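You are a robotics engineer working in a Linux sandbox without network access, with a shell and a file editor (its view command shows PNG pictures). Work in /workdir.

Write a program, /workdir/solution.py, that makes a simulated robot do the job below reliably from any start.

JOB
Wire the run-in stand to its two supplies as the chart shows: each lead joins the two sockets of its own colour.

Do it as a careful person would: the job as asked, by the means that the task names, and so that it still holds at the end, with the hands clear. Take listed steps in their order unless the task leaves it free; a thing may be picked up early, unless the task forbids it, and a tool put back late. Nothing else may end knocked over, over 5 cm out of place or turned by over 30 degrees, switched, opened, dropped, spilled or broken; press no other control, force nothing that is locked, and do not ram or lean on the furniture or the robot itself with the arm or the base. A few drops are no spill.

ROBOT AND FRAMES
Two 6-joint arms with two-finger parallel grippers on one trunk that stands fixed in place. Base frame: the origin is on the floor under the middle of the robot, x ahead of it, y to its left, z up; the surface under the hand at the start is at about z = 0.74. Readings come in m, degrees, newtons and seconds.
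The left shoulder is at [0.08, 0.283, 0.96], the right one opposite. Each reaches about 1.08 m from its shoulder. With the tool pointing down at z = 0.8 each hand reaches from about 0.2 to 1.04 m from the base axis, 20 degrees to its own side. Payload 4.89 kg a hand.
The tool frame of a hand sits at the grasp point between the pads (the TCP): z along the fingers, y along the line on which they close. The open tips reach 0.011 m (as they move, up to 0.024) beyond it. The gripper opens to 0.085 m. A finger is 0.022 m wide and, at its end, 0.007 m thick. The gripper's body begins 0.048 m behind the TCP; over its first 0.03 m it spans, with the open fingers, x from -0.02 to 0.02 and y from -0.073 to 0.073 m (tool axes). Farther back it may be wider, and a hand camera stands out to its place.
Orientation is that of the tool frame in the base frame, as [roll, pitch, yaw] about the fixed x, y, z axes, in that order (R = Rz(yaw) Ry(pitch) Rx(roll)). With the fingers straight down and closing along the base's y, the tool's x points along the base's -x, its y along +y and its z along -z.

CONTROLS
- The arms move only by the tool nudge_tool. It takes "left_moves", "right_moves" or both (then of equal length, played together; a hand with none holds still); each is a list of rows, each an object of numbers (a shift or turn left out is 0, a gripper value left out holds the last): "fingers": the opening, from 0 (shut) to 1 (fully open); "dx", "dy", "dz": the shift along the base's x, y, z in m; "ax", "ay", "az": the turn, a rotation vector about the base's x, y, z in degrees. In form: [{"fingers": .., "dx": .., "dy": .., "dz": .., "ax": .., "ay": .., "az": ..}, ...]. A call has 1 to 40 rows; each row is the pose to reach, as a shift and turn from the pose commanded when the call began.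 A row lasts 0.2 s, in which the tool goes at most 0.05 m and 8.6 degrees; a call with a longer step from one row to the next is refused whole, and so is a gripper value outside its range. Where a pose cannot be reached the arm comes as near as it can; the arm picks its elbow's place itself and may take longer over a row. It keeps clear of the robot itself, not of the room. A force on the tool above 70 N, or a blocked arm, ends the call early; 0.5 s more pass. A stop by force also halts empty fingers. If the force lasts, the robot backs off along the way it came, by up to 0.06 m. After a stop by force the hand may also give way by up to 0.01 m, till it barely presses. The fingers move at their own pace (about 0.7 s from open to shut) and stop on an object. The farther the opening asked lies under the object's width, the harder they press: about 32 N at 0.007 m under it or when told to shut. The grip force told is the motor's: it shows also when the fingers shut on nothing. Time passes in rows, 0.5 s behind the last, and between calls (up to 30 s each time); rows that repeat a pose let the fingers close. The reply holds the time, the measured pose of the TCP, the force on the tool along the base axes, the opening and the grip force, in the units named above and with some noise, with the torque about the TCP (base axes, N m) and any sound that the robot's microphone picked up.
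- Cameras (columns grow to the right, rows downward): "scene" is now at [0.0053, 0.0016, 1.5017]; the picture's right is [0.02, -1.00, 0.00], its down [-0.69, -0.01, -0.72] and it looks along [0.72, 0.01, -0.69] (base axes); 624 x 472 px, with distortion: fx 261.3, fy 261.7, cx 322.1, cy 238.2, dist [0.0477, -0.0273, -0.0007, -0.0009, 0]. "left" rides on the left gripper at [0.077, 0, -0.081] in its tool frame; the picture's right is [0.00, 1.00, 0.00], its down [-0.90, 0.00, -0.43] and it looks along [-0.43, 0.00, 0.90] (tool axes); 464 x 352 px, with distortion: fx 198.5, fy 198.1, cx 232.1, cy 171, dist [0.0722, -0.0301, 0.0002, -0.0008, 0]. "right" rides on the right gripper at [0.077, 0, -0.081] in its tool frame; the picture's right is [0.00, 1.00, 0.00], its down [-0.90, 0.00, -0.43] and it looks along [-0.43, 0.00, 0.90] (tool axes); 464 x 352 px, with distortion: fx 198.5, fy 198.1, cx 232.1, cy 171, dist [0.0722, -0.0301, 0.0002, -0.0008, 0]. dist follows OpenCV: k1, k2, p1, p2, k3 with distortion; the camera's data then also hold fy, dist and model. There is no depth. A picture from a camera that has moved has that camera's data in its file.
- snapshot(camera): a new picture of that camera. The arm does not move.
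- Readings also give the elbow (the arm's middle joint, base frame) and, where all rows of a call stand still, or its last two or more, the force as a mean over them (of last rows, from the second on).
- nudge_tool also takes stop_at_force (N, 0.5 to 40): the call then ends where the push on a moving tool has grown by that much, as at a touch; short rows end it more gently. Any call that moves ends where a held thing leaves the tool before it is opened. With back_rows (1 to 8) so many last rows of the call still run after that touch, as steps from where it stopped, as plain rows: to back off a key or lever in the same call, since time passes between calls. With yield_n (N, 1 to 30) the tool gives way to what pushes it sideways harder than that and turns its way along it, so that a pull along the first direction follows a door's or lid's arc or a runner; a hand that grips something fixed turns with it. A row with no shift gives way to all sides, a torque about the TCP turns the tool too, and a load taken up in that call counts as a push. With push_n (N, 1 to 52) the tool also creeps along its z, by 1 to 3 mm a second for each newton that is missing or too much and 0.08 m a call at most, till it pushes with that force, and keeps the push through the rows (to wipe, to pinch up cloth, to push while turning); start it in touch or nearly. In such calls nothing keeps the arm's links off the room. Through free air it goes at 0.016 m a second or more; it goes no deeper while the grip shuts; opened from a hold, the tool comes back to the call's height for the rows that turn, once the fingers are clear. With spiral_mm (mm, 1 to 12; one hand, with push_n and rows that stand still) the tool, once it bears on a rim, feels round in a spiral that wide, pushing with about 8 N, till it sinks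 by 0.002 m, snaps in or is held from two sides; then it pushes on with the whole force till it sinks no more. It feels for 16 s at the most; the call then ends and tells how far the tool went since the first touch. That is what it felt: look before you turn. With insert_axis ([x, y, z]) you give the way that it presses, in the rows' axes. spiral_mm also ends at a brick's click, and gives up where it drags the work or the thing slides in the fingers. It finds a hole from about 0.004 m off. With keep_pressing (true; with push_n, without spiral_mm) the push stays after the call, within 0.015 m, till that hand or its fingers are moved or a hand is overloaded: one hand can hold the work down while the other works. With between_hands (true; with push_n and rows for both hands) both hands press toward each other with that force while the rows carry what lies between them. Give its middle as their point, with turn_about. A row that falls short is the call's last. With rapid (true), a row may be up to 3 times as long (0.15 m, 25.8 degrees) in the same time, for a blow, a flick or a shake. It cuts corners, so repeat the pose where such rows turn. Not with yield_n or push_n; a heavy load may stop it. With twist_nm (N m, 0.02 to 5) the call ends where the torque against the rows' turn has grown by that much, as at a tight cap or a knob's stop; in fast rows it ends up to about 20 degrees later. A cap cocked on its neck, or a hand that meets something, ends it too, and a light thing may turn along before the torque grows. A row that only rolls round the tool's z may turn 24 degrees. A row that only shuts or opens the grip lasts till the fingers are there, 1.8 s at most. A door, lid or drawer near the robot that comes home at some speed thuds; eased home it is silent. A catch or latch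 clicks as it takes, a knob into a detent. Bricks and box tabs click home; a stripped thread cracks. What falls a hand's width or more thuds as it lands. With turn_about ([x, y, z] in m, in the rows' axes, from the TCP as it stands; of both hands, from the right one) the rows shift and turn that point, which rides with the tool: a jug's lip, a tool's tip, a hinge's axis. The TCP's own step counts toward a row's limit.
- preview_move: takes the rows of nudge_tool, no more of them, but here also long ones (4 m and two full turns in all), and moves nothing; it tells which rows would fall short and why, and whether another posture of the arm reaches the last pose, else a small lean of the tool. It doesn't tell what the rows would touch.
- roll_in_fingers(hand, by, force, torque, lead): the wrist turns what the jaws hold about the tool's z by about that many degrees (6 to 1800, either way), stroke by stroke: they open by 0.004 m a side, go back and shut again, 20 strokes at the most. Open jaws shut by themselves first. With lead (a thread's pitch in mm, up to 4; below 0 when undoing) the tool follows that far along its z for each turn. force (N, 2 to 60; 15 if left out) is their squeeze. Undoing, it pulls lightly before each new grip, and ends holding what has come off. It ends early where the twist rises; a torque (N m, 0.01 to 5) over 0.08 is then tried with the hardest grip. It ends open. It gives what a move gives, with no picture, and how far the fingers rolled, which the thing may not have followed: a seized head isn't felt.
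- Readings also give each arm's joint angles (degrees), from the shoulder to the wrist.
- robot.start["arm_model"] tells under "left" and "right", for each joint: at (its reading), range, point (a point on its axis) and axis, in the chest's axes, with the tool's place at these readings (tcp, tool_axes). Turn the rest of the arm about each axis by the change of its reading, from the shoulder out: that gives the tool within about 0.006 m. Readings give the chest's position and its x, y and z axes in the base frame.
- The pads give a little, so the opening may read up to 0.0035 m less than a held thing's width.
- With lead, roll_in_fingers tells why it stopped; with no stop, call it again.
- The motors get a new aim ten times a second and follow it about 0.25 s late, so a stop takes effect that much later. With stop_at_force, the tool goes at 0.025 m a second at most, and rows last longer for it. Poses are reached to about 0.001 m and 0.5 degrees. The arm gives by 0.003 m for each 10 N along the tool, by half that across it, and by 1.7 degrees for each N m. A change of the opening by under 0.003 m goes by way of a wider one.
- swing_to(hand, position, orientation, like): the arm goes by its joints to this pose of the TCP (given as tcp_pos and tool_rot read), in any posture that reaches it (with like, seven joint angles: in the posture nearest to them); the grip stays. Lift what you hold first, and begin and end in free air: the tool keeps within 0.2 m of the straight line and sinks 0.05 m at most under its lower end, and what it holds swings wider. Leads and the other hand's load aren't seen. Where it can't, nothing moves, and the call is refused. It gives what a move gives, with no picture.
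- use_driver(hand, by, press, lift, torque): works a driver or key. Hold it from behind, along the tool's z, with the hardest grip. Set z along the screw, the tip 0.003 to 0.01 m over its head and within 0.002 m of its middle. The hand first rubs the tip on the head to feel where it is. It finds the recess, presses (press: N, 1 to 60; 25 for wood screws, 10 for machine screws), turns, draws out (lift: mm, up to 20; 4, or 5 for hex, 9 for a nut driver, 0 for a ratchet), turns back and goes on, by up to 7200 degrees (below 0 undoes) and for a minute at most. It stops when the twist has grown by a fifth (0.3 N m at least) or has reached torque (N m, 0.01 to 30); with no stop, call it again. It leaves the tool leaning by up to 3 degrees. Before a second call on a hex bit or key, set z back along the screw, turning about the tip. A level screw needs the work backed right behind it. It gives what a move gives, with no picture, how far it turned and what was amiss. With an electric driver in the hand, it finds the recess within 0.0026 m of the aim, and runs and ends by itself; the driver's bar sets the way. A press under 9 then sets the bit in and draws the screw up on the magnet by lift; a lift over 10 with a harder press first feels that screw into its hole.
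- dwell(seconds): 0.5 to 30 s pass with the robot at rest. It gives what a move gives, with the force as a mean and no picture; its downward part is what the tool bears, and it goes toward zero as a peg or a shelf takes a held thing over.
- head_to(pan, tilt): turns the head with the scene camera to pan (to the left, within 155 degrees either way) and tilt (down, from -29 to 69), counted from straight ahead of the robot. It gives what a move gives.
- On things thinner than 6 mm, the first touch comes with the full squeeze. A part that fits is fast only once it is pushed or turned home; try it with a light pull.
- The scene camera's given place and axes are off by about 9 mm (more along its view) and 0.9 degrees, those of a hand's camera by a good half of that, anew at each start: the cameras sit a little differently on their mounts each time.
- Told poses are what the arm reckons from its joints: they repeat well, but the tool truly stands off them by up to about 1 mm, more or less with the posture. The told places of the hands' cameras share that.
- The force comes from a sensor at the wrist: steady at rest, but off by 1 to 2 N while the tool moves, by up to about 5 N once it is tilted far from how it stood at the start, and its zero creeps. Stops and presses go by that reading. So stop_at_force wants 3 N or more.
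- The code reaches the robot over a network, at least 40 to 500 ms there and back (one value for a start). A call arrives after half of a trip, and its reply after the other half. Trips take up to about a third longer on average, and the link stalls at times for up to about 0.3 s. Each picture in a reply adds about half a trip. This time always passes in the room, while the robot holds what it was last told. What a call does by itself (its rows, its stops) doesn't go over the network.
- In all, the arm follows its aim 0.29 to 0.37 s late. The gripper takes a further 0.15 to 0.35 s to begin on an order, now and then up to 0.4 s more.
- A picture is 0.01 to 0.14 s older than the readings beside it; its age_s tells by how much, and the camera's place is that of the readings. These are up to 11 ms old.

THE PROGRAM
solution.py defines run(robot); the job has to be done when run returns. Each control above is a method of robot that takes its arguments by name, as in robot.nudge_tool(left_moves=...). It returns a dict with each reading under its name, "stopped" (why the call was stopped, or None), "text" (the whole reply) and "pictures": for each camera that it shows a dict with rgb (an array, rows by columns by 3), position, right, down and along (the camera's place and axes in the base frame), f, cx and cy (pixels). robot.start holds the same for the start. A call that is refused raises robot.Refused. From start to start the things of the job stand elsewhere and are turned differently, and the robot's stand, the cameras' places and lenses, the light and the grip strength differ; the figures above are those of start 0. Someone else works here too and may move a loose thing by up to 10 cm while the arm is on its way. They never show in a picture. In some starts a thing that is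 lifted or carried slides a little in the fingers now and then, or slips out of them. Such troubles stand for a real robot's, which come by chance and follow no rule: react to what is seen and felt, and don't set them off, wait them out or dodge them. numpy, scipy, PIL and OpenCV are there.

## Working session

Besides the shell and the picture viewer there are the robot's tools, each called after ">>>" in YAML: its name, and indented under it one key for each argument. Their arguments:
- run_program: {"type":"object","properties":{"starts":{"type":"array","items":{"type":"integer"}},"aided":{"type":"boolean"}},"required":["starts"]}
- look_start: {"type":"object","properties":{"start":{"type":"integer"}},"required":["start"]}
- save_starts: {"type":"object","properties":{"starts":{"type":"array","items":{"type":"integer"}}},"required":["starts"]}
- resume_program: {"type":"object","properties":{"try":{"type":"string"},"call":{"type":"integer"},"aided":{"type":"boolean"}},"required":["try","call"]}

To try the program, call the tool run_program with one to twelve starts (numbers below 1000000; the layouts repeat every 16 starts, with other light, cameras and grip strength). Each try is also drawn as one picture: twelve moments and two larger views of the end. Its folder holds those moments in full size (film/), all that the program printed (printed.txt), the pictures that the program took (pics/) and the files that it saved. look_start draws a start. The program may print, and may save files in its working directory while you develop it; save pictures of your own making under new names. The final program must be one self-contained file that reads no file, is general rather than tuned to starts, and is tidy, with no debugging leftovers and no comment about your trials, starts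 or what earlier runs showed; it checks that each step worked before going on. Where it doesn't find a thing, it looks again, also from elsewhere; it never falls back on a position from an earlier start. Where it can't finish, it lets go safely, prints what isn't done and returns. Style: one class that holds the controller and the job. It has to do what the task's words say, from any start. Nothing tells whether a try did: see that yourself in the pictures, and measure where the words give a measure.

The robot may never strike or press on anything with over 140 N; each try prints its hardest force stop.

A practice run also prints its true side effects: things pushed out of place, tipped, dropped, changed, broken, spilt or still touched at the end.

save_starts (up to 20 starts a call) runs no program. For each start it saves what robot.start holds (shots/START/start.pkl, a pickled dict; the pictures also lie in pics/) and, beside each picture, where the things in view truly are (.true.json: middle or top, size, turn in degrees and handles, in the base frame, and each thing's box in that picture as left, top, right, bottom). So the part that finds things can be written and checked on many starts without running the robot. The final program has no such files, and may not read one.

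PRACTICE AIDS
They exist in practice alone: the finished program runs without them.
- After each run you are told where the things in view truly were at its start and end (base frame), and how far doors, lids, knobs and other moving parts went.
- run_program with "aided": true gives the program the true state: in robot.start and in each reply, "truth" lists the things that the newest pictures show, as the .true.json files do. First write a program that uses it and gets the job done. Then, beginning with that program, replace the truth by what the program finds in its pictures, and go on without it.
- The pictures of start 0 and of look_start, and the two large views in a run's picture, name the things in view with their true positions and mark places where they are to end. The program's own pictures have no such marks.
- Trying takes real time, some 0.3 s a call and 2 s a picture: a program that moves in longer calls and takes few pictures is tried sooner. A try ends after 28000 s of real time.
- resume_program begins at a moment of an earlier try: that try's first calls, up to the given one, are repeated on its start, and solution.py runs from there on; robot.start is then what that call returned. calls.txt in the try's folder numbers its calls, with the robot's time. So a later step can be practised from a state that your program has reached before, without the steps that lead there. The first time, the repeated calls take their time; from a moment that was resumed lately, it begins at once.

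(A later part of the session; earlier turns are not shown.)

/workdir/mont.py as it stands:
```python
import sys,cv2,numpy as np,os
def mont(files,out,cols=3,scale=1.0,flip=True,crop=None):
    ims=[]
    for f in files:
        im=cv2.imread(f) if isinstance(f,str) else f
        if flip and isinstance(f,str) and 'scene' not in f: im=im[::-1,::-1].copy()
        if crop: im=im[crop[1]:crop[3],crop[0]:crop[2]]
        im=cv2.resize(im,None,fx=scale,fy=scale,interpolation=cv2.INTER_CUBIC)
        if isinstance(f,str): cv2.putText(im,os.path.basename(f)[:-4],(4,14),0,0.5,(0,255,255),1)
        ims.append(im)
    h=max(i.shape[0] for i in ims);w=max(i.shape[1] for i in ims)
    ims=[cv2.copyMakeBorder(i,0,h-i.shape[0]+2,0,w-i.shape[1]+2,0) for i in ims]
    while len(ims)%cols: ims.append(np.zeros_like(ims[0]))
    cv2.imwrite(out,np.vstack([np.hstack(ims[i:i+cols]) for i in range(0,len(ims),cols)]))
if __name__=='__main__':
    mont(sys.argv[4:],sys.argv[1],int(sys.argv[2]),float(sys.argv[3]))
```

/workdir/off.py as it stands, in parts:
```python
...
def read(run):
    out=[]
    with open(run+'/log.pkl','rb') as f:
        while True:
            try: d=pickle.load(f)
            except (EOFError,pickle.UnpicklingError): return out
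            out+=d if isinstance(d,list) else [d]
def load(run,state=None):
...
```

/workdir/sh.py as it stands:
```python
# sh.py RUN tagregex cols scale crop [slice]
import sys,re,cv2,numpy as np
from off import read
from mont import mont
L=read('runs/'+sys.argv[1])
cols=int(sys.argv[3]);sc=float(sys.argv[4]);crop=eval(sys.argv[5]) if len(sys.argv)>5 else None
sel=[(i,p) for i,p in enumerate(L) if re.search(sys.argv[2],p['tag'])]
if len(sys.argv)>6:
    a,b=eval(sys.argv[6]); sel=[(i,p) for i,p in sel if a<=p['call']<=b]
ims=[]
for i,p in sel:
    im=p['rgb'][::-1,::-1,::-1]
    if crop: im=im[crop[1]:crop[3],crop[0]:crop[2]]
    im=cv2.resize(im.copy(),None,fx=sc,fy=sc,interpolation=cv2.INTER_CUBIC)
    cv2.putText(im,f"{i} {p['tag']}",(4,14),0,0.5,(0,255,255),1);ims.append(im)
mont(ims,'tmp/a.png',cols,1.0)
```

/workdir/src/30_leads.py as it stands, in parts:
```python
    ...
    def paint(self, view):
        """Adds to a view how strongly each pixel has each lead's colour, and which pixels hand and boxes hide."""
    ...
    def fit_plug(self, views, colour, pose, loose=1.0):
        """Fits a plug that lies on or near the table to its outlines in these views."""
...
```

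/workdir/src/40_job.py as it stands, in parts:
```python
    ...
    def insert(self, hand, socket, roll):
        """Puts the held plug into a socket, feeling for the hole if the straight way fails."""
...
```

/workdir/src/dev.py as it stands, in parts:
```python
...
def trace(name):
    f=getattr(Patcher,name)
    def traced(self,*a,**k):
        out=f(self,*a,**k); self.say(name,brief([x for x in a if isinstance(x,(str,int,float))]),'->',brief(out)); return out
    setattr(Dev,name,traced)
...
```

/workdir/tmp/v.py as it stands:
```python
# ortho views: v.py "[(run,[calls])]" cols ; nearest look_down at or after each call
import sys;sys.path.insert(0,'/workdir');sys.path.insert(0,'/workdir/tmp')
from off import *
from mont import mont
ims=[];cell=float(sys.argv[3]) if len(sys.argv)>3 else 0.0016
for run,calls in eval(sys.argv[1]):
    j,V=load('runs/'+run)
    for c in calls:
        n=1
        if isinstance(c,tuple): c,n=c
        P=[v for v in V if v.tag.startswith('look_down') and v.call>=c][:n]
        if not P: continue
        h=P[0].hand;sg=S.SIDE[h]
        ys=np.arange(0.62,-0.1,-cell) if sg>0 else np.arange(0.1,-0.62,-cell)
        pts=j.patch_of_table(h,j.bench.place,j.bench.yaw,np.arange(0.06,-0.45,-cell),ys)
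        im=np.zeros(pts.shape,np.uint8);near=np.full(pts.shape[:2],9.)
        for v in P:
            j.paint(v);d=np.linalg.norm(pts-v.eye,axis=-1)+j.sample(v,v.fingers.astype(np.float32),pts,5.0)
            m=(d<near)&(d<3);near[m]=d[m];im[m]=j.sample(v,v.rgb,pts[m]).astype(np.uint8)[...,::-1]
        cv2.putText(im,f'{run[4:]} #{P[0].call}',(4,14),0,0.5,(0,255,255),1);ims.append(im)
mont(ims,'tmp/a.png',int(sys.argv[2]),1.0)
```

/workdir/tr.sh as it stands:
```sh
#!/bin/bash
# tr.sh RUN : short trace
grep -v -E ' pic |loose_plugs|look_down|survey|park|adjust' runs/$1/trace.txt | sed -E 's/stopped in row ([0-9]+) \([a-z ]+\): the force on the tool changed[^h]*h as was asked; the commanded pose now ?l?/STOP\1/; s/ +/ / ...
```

View /workdir/tmp/a.png

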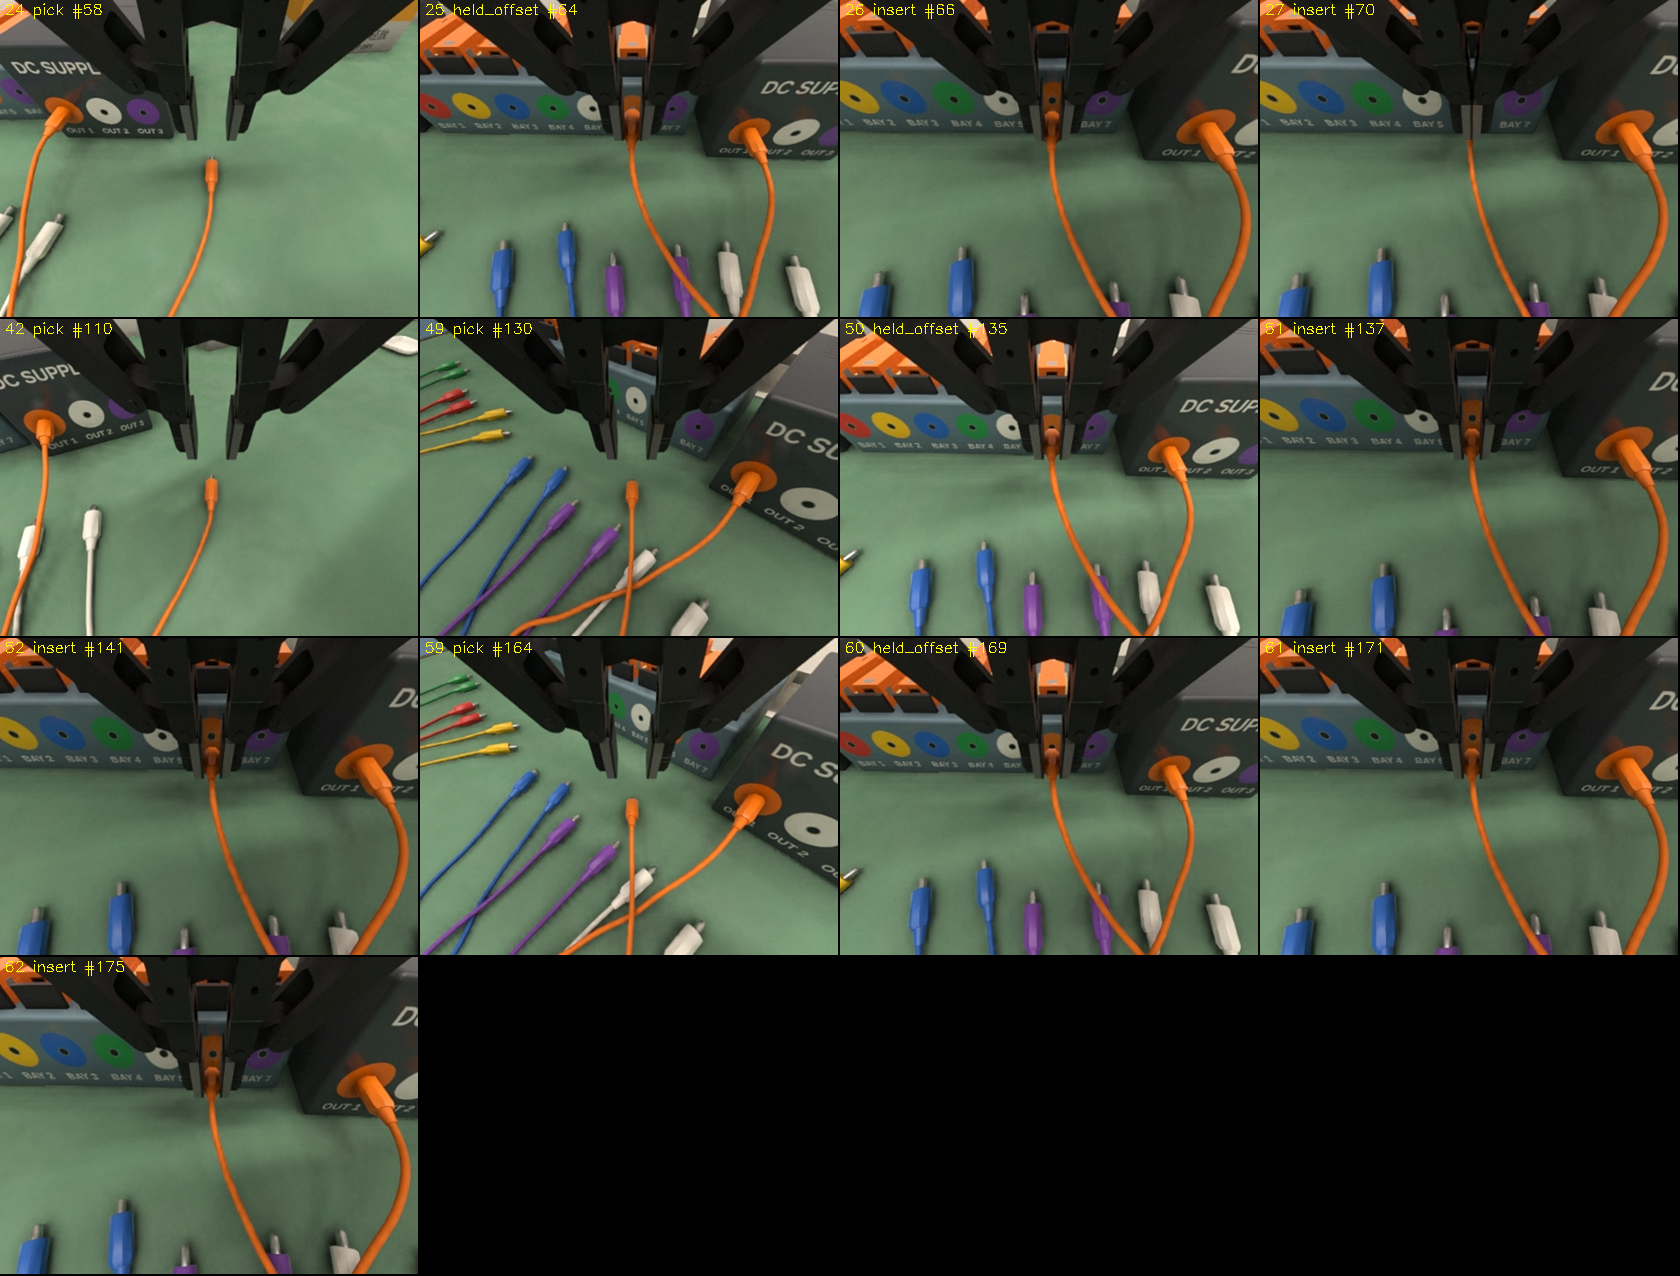

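```bash
cd /workdir && python3 sh.py 012_start23 'held_offset|pick' 6 3 "(182,90,282,220)" "(40,210)"; cat > tmp/p.py <<'EOF'
import sys;sys.path.insert(0,'/workdir')
from off import *
import re
for run in sys.argv[1:]:
    j,V=load('runs/'+run)
    T=open(f'runs/{run}/trace.txt').read().split('\n')
    n=0;out=[]
    for l in T:
        m=re.match(r'\s*#(\d+)',l)
        if m:n=int(m[1])
        m=re.match(r'pick \[\w+\] -> <colour=(\w+) place=\[(.*?)\] yaw=(\S+)',l)
        if m:
            k=max(i for i,v in enumerate(V) if v.call<=n and v.tag.startswith('pick'))
            top,near=j.paint(V[k-1]),j.paint(V[k])
            pose=np.r_[[float(x) for x in m[2].split()],float(m[3]),0]
            p=j.fit_plug([top,near],m[1],pose)
            q=j.fit_plug([top,near],m[1],pose,loose=5)
            out.append(f'#{n} {m[1][:3]} z{(p.place[2]-j.table[top.hand])*1000:.1f} p{p.pitch:.1f} | z{(q.place[2]-j.table[top.hand])*1000:.1f} p{q.pitch:.1f}')
    print(run);print('\n'.join(out))
EOF
python3 tmp/p.py 012_start23
```

```text
012_start23
#47 ora z6.7 p0.8 | z7.2 p1.9
#61 ora z6.9 p0.8 | z7.2 p1.5
#113 ora z7.4 p-0.6 | z7.9 p-0.1
#133 ora z5.5 p-5.0 | z5.1 p-10.5
#167 ora z5.5 p-5.4 | z4.8 p-11.3
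#201 ora z5.8 p-2.6 | z5.5 p-9.7
#235 ora z5.6 p-2.6 | z5.2 p-10.7
#269 ora z5.3 p-2.6 | z5.0 p-10.6
#303 ora z5.7 p-3.2 | z5.7 p-10.1
#337 pur z6.3 p0.5 | z6.5 p1.0
#351 pur z6.0 p1.4 | z6.1 p1.7
#400 whi z6.1 p-0.9 | z6.1 p-0.4
#420 whi z5.5 p-1.0 | z5.3 p-2.0
#448 whi z6.0 p-0.8 | z6.1 p-1.5
#555 whi z6.9 p-4.1 | z6.9 p-4.5
#578 gre z6.6 p-0.6 | z6.7 p-0.5
#592 gre z6.5 p-1.9 | z6.6 p-2.6
#617 blu z6.6 p-0.4 | z6.9 p-0.9
#631 blu z6.2 p0.0 | z6.3 p0.2
#680 red z6.7 p-1.6 | z6.8 p-1.9
#694 red z6.4 p-0.6 | z6.4 p-0.7
#775 yel z6.0 p-0.8 | z5.9 p-1.1
#789 yel z6.5 p-1.1 | z6.6 p-1.2
```

View /workdir/tmp/a.png

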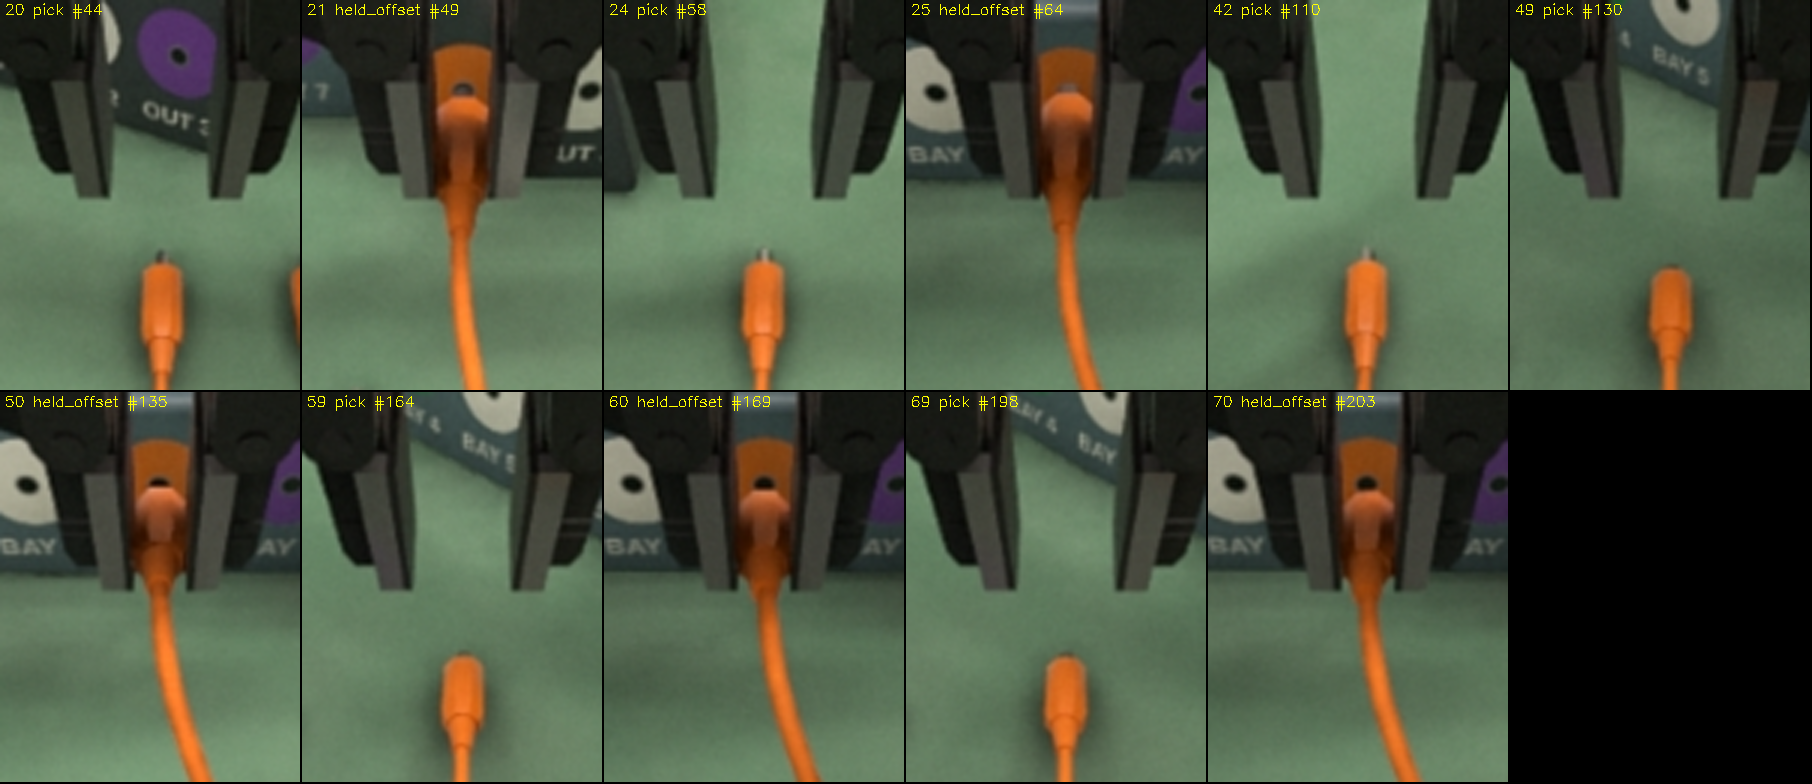

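```bash
cd /workdir && grep -E '^\s+#(8[6-9]|9[0-9]|10[0-9]) ' runs/012_start18/trace.txt | cut -c1-250; sed -n '92,96p' runs/012_start18/calls.txt | cut -c1-900; python3 - <<'EOF'
import pickle,glob
s=pickle.load(open(sorted(glob.glob('/workdir/shots/*/start.pkl'))[0],'rb'))
print(s.keys())
for j in s['arm_model']['right']['joints'] if 'joints' in s['arm_model']['right'] else s['arm_model']['right'].items(): print(j)
print({k:v for k,v in s['arm_model']['right'].items() if k!='joints'})
EOF
```

```text
  #86 pic 33 grip_cable
  #87 lay_aside r 142.1 [0.4348, -0.2653, 0.7938] [179.9, 0.1, 99.7] F [-0.7  0.2 -0.5] gap 0.0033
  #88 lay_down r 147.0 [0.5149, -0.2651, 1.0537] [179.9, 0.1, 99.7] F [-0.6  0.1 -1. ] gap 0.003
  #89 lay_down r 152.2 [0.7201, -0.4419, 1.0394] [157.3, 0.5, 90.7] F [-0.4  1.1 -0.4] gap 0.003
  #90 lay_down r 157.3 [0.5888, -0.4431, 0.8748] [137.8, 0.0, 90.2] F [-0.9  2.   1.4] gap 0.003
  #91 lay_down r 159.6 [0.5053, -0.4423, 0.7922] [134.8, 0.3, 90.1] F [-1.2  1.8  0.8] gap 0.003
  #92 pic 34 lay_down
  #93 let_go r 161.7 [0.5053, -0.4422, 0.7922] [134.8, 0.3, 90.1] F [-0.9  1.8  0.7] gap 0.0207
  #94 let_go r 163.0 [0.4878, -0.4421, 0.8091] [134.8, 0.3, 90.1] F [-0.9  1.8  0.6] gap 0.0207 right hand out of reach, approached as far as the arm can: row 3 (row 3: the arm would meet the robot's body; 
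  #95 over r 163.9 [0.4877, -0.4421, 0.8111] [134.8, 0.3, 90.1] F [-1.2  1.4  0.4] gap 0.0207 right hand out of reach, approached as far as the arm can: row 1 (row 1: the arm would meet the robot's body; 
  #96 pic 35 look_down
  #97 over r 166.3 [0.4877, -0.4421, 0.8111] [134.8, 0.3, 90.1] F [-1.3  1.7  0.3] gap 0.0207 right hand out of reach, approached as far as the arm can: row 1 (row 1: the arm would meet the robot's body; 
  #98 pic 36 look_down
  #99 over r 167.5 [0.4877, -0.4421, 0.811] [134.8, 0.3, 90.1] F [-1.1  1.3  0.5] gap 0.0207 right hand out of reach, approached as far as the arm can: row 1 (row 1: the arm would meet the robot's body; 
  #100 pic 37 look_down
  #101 over r 168.6 [0.4877, -0.4421, 0.811] [134.8, 0.3, 90.1] F [-1.4  1.4  0.6] gap 0.0207 right hand out of reach, approached as far as the arm can: row 1 (row 1: the arm would meet the robot's body; 
  #102 pic 38 look_down
  #103 over r 169.7 [0.4877, -0.4421, 0.8111] [134.8, 0.3, 90.1] F [-1.   1.4  0.6] gap 0.0207 right hand out of reach, approached as far as the arm can: row 1 (row 1: the arm would meet the robot's body; 
  #104 pic 39 look_down
  #105 over r 171.7 [0.4877, -0.4421, 0.8111] [134.8, 0.3, 90.1] F [-1.2  1.4  0.5] gap 0.0207 right hand out of reach, approached as far as the arm can: row 1 (row 1: the arm would meet the robot's body; 
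  #106 pic 40 look_down
  #107 over r 172.9 [0.4877, -0.4421, 0.8111] [134.8, 0.3, 90.1] F [-1.1  1.6  0.6] gap 0.0207 right hand out of reach, approached as far as the arm can: row 1 (row 1: the arm would meet the robot's body; 
  #108 pic 41 pick
  #109 pick r 177.1 [0.7246, -0.477, 0.7841] [179.7, 9.8, -178.3] F [-0.5  0.2 -0.2] gap 0.0207
92 159.7 s snapshot
93 161.7 s nudge_tool
94 163.0 s nudge_tool
95 163.9 s nudge_tool
96 164.0 s snapshot
dict_keys(['stopped', 'text', 'clock', 'left_tcp_pos', 'left_tool_rot', 'left_contact_force', 'left_wrist_torque', 'left_finger_gap', 'left_gripper_force', 'left_joint angles', 'left_elbow', 'right_tcp_pos', 'right_tool_rot', 'right_contact_force', 'right_wrist_torque', 'right_finger_gap', 'right_gripper_force', 'right_joint angles', 'right_elbow', 'chest position', 'chest axes', 'head pan, tilt', 'pictures', 'arm_model'])
('at', [-0.13, 11.68, 0.0, 83.19, 94.9, 90.0, -0.1])
('range', [[-170.0, 170.0], [-95.0, 112.0], [0.0, 0.0], [2.0, 164.0], [-66.0, 273.0], [-170.0, 170.0], [-175.0, 175.0]])
('point', [[0.06, -0.42, 0.0], [0.0603, -0.282, 0.0], [0.0603, -0.282, 0.0], [0.1461, -0.4132, 0.4162], [0.5367, -0.4141, 0.3829], [0.5369, -0.2871, 0.3829], [0.637, -0.2873, 0.2829]])
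('axis', [[0.0, 0.0, 1.0], [0.0023, 1.0, 0.0], [0.0, 0.0, 0.0], [0.0023, 1.0, 0.0], [-0.0023, -1.0, 0.0], [-1.0, 0.0023, -0.0004], [0.0004, 0.0001, -1.0]])
('slides', [False, False, False, False, False, False, False])
('tcp', [0.637, -0.2873, 0.1409])
('tool_axes', [[-1.0, 0.0006, -0.0004], [0.0006, 1.0, 0.0001], [0.0004, 0.0001, -1.0]])
{'at': [-0.13, 11.68, 0.0, 83.19, 94.9, 90.0, -0.1], 'range': [[-170.0, 170.0], [-95.0, 112.0], [0.0, 0.0], [2.0, 164.0], [-66.0, 273.0], [-170.0, 170.0], [-175.0, 175.0]], 'point': [[0.06, -0.42, 0.0], [0.0603, -0.282, 0.0], [0.0603, -0.282, 0.0], [0.1461, -0.4132, 0.4162], [0.5367, -0.4141, 0.3829], [0.5369, -0.2871, 0.3829], [0.637, -0.2873, 0.2829]], 'axis': [[0.0, 0.0, 1.0], [0.0023, 1.0, 0.0], [0.0, 0.0, 0.0], [0.0023, 1.0, 0.0], [-0.0023, -1.0, 0.0], [-1.0, 0.0023, -0.0004], [0.0004, 0.0001, -1.0]], 'slides': [False, False, False, False, False, False, False], 'tcp': [0.637, -0.2873, 0.1409], 'tool_axes': [[-1.0, 0.0006, -0.0004], [0.0006, 1.0, 0.0001], [0.0004, 0.0001, -1.0]]}
```

```bash
cd /workdir && python3 tmp/v.py "[('012_start23',[(386,4),(406,4),(434,4),(460,4),(484,4),(503,4),(541,4),(705,4),(724,4)])]" 3 0.0013; ./tr.sh 012_start23 200 | grep -E -A0 '^ #(46[6-9]|47[0-9]|48[0-1]|49[2-9]|500|51[1-9]|71[1-4]|73[0-3]) |lay_down \[|sticks_out' | grep -v ' over ' | sed -n '8,70p' | tr '\n' ';' | sed 's/sticks_out \[\] -> //g' | tr ';' '\n' | paste -sd' ' | sed 's/ #/\n#/g' | cut -c1-200
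```

```text
-- 0.001146 -- 0.001086 -- 0.0006995 -- 0.001229 -- 0.001143 -- 0.001107 -- 0.0009507 -0.0004172 0.002632 -- lay_down [right 0.24 -0.006001 45] -> True -- 0.0006262 -0.000466 0.002499 -- 0.000922 -0.0
#470 grip_cable r 898.5 [0.5999, -0.171, 0.772] [179.9, -0.1, -120.2] F [ 0.7 -0.7 0.2] gap 0.0159 
#471 grip_cable r 900.4 [0.6002, -0.171, 0.7643] [179.9, -0.1, -120.2] F [ 0.1 -0.7 1.7] gap 0.0159 STOP6 
#472 grip_cable r 901.7 [0.6002, -0.171, 0.7643] [179.9, -0.1, -120.2] F [ 0.3 -0.8 1.2] gap 0.0159 
#473 grip_cable r 903.6 [0.6003, -0.171, 0.7642] [179.9, -0.1, -120.2] F [ 0.5 -0.9 1. ] gap 0.0023 -- 
#475 lay_down r 908.8 [0.5996, -0.1707, 1.0406] [179.6, -0.2, -120.2] F [-0.3 -0.8 0.2] gap 0.0023 heard: pop 
#476 lay_down r 913.9 [0.6727, -0.2257, 1.0396] [-179.7, 0.0, 103.8] F [ 0.5 -0.7 -0. ] gap 0.0023 
#477 lay_down r 919.1 [0.679, -0.4692, 0.9926] [179.7, 0.3, 89.8] F [ 0.6 -0.4 0.1] gap 0.0023 
#478 lay_down r 923.6 [0.6799, -0.2311, 0.791] [-179.8, 0.0, 90.3] F [ 0.5 -1. 0.5] gap 0.0023 
#480 let_go r 925.6 [0.6799, -0.2312, 0.7911] [-179.8, 0.0, 90.3] F [ 0.4 -1.1 0.7] gap 0.0215 
#481 let_go r 927.3 [0.6796, -0.2312, 0.8262] [-179.8, 0.0, 90.3] F [ 0.4 -0.5 0.4] gap 0.0215 lay_down [right 0.2255 -90.01 0] -> True -- 0.002399 None 6.738e-05 0.002812 -- 
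#494 grip_cable r 954.2 [0.7005, -0.4186, 0.7724] [179.9, -0.3, -99.9] F [ 0.3 -0.7 0.6] gap 0.0165 
#495 grip_cable r 956.1 [0.7006, -0.4187, 0.7643] [179.9, -0.3, -99.9] F [ 0.6 -0.9 1.8] gap 0.0165 STOP6 
#496 grip_cable r 957.5 [0.6996, -0.4187, 0.7645] [179.9, -0.3, -99.9] F [ 0.2 -0.8 0.8] gap 0.0165 
#497 grip_cable r 959.2 [0.6997, -0.4186, 0.7646] [179.9, -0.3, -99.9] F [ 0.1 -0.8 0.6] gap 0.0119 
#499 let_go r 961.1 [0.6997, -0.4187, 0.7646] [179.9, -0.3, -99.9] F [ 0. -1. 0.4] gap 0.0209 
#500 let_go r 962.9 [0.7003, -0.4185, 0.7999] [179.9, -0.3, -99.9] F [ 0.6 -0.7 0.4] gap 0.0209 -- 0.001909
```

View /workdir/tmp/a.png

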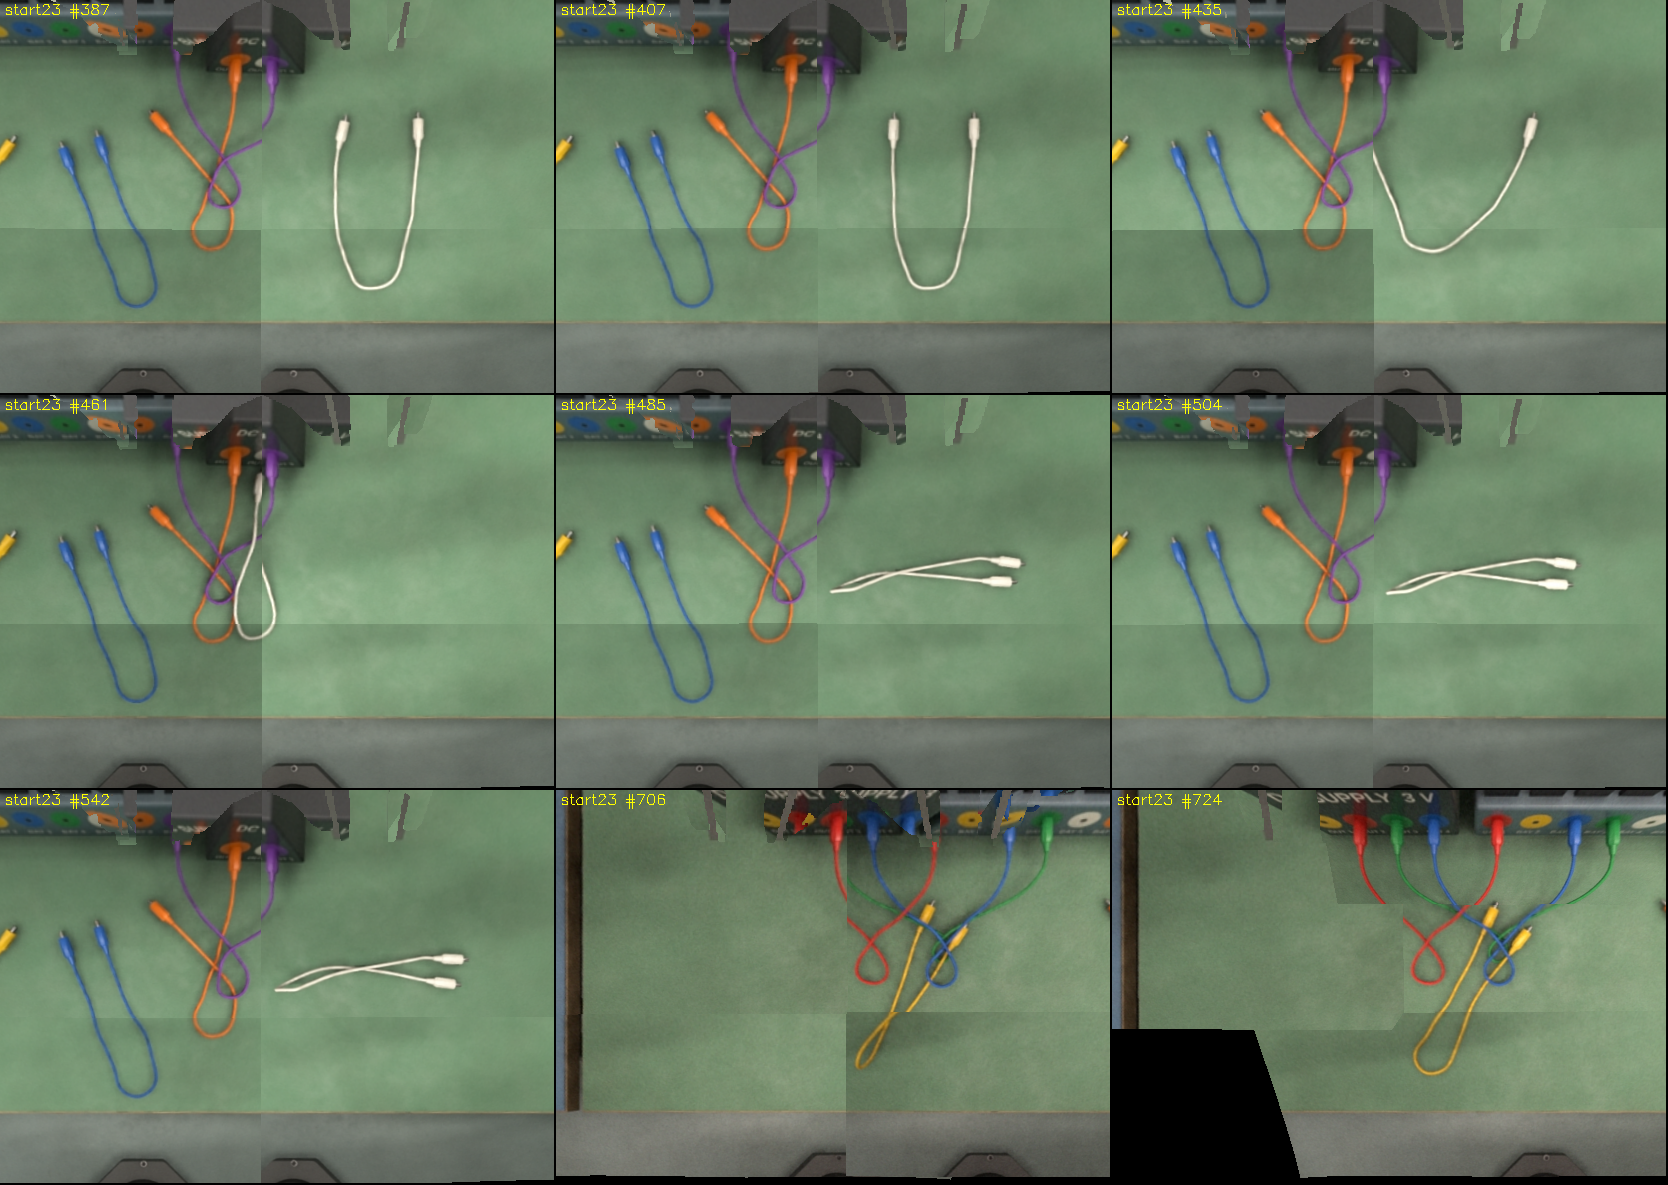

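```bash
cd /workdir && cat > tmp/h.py <<'EOF'
import sys,re;sys.path.insert(0,'/workdir')
from off import *
from mont import mont
ims=[]
for run,a,b in eval(sys.argv[1]):
    for p in read('runs/'+run):
        if re.search(sys.argv[2],p['tag']) and a<=p['call']<=b:
            im=p['rgb'][::-1,::-1,::-1][100:210,202:262]
            im=cv2.resize(im.copy(),None,fx=2.5,fy=2.5,interpolation=cv2.INTER_CUBIC)
            cv2.putText(im,f"{run[9:]} {p['tag'][:1]}{p['call']}",(2,12),0,0.45,(0,255,255),1);ims.append(im)
mont(ims,'tmp/a.png',12,1.0)
EOF
python3 tmp/h.py "[('012_start23',330,900),('012_start30',0,900),('012_start18',100,170)]" 'held_offset|insert'
```

```text
(no output)
```

View /workdir/tmp/a.png

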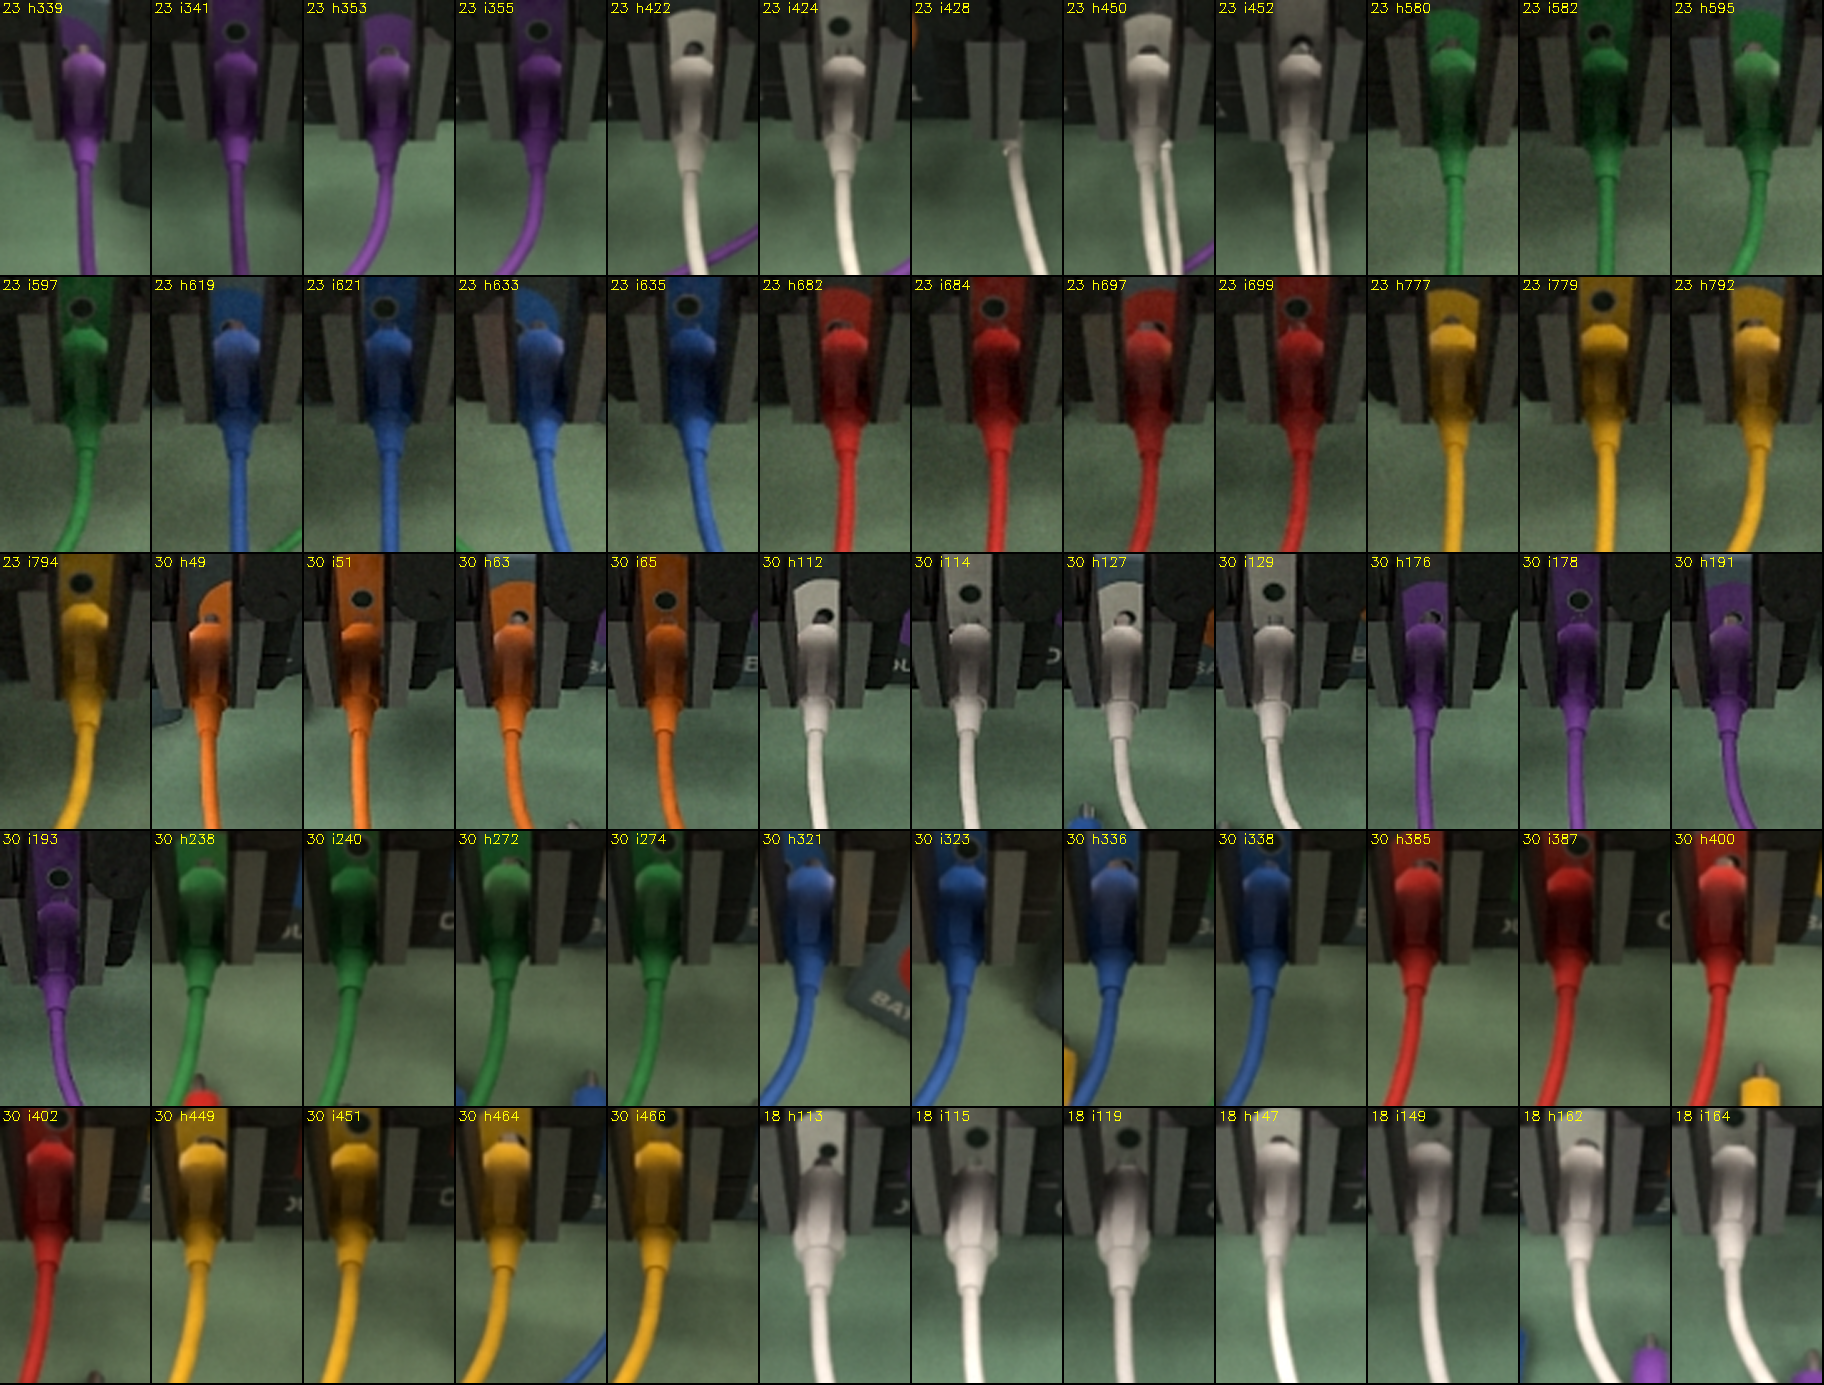

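```bash
cd /workdir && grep -l 'pop' runs/*/trace.txt | while read f; do echo $f; grep 'pop' $f | cut -c1-160; done; grep -E '^\s+#(42[3-6]) ' runs/012_start23/trace.txt | cut -c1-170; cat > tmp/st.py <<'EOF'
import sys;sys.path.insert(0,'/workdir')
from off import *
import re,collections
for run in sys.argv[1:]:
    j,V=load('runs/'+run)
    T=open(f'runs/{run}/trace.txt').read().split('\n')
    D=collections.defaultdict(list);B=[]
    for l in T:
        m=re.match(r'\s*#(\d+) pic (\d+)',l)
        if m: v=V[int(m[2])];todo=[s for s,w in zip(j.sockets,v.wired) if w and s.hand==v.hand]
        m=re.match(r'sticks_out \[\] -> (\S+)',l)
        if m: s=todo.pop(0);D[s.colour[:3]+s.box[0]].append(np.nan if m[1]=='None' else float(m[1])*1000)
        m=re.match(r'box_move \[0.12\] -> \[\[(.*?)\] (\S+)\]',l)
        if m: B.append([float(x) for x in m[1].split()]+[float(m[2])])
    B=np.array(B)
    print(run[4:],f'x={j.bench.place[0]:.3f}',' '.join(f"{k}:{np.nanmin(d):.1f}..{np.nanmax(d):.1f}"+(f'(N{np.isnan(d).sum()}/{len(d)})' if np.isnan(d).any() else '') for k,d in D.items()))
    print('    box',np.abs(B).max(0)[:3],B[:,3].min())
EOF
python3 tmp/st.py $(ls runs | grep ^012) 2>&1 | grep -v Warn
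```

```text
runs/009_start13/trace.txt
  #107 carry r 149.6 [0.7958, -0.2273, 0.8298] [-179.7, 11.7, 179.8] F [0.5 1.5 0.2] gap 0.0128 heard: pop
runs/009_start2/trace.txt
  #246 carry l 442.5 [0.7456, 0.2661, 0.83] [179.9, 11.8, -176.6] F [-0.6  1.2 -0.3] gap 0.0119 heard: pop
runs/012_start23/trace.txt
  #475 lay_down r 908.8 [0.5996, -0.1707, 1.0406] [179.6, -0.2, -120.2] F [-0.3 -0.8  0.2] gap 0.0023 heard: pop
  #423 insert r 815.2 [0.777, -0.1823, 0.8064] [179.8, 10.0, 178.2] F [ 0.4 -0.6 -0.3] gap 0.0119
  #424 pic 139 insert
  #425 push_home r 818.5 [0.7967, -0.1825, 0.8077] [-179.7, 9.9, 178.8] F [ 0.1 -0.5 -0.1] gap 0.0 stopped in row 13 (right hand): the held thing left the tool; the comma
  #426 push_home r 820.9 [0.8046, -0.1826, 0.8089] [-179.6, 9.6, 178.8] F [-7.9 -2.   4.8] gap 0.0
start18 x=0.805 orar:2.9..4.1(N2/7) oras:2.3..2.4(N2/7) whir:0.9..1.1(N1/4) whis:0.5..1.3(N1/4) purr:-0.6..-0.4 purs:1.9..2.1 redl:0.6..1.0(N8/13) reds:2.2..2.5(N8/13) blul:1.0..1.2(N8/12) blus:1.1..11.3(N6/12) grel:1.0..1.4(N7/10) gres:-3.8..0.8(N6/10) yell:1.0..1.2 yels:2.3..2.3
    box [0.1236 0.1262 8.9   ] 0.04845
start19 x=0.856 whir:2.0..2.9 whis:2.1..2.8 orar:3.3..4.4 oras:2.7..3.0 grel:1.6..2.4 gres:1.1..1.9 redl:1.1..1.5 reds:2.2..2.7 yell:0.5..1.1 yels:1.6..2.4 blul:2.7..2.9 blus:1.4..1.4 purr:0.1..0.1 purs:3.3..3.3
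    box [0.0023 0.0017 0.7   ] 0.8728
start21 x=0.906 orar:2.5..4.6 oras:2.5..3.0 purr:-0.3..0.3 purs:2.0..2.5 whir:1.6..2.0 whis:1.4..1.7 grel:1.6..2.3 gres:1.5..1.8 redl:1.4..2.0 reds:3.1..3.7 yell:0.6..1.0 yels:2.8..3.2 blul:2.3..2.3 blus:1.9..1.9
    box [0.002 0.002 0.7  ] 0.915
start23 x=0.855 orar:0.6..2.8 purr:-0.7..0.1 purs:2.3..2.9 whir:6.6..6.6(N6/7) grel:1.1..1.9 gres:0.0..0.4 blul:2.0..2.3 blus:1.0..1.4 redl:1.3..1.5 reds:1.7..2.4 yell:1.1..1.1 yels:2.5..2.5
    box [0.0033 0.0007 0.7   ] 0.6735
start26 x=0.806 orar:2.2..2.8 oras:2.1..2.3 purr:-0.8..-0.3 purs:1.6..1.8 grel:0.3..0.8(N1/6) gres:1.0..1.7(N1/6) yell:-0.1..0.4(N1/5) yels:1.8..2.4(N1/5) redl:0.7..1.0 reds:2.9..3.3 whir:0.7..0.8 whis:1.0..1.1 blul:0.7..0.7 blus:1.8..1.8
    box [0.0578 0.1262 6.7   ] 0.00805
start29 x=0.855 orar:1.8..3.9 oras:2.0..2.7 whir:1.3..1.7 whis:0.8..1.3 grel:1.3..2.1 gres:0.9..1.7 redl:0.6..1.7 reds:3.0..3.4 yell:-0.5..0.2 yels:2.7..3.1 purr:0.1..0.2 purs:1.8..2.1 blul:1.9..1.9 blus:1.8..1.8
    box [0.0162 0.0097 5.1   ] 0.6454
start30 x=0.856 orar:3.6..3.9 oras:1.9..2.7 whir:1.1..1.3 whis:-0.3..0.5 purr:0.4..0.6 purs:1.9..1.9 grel:0.0..1.4 gres:-0.6..-0.1 blul:1.5..2.0 blus:-0.7..-0.2 redl:0.4..0.9 reds:-0.9..-0.5 yell:-0.2..-0.2 yels:0.5..0.5
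    box [0.019  0.0104 6.    ] 0.7282
start41 x=0.906 purr:-0.1..0.5 purs:2.4..3.0 orar:2.3..2.5 oras:2.2..2.7 whir:1.0..1.0 whis:1.1..1.6 redl:1.3..2.0 reds:2.1..2.5 blul:3.4..3.6 blus:0.8..1.4 grel:2.5..2.8 gres:0.6..0.9 yell:1.4..1.4 yels:2.9..2.9
    box [0.0019 0.001  0.7   ] 0.883
```

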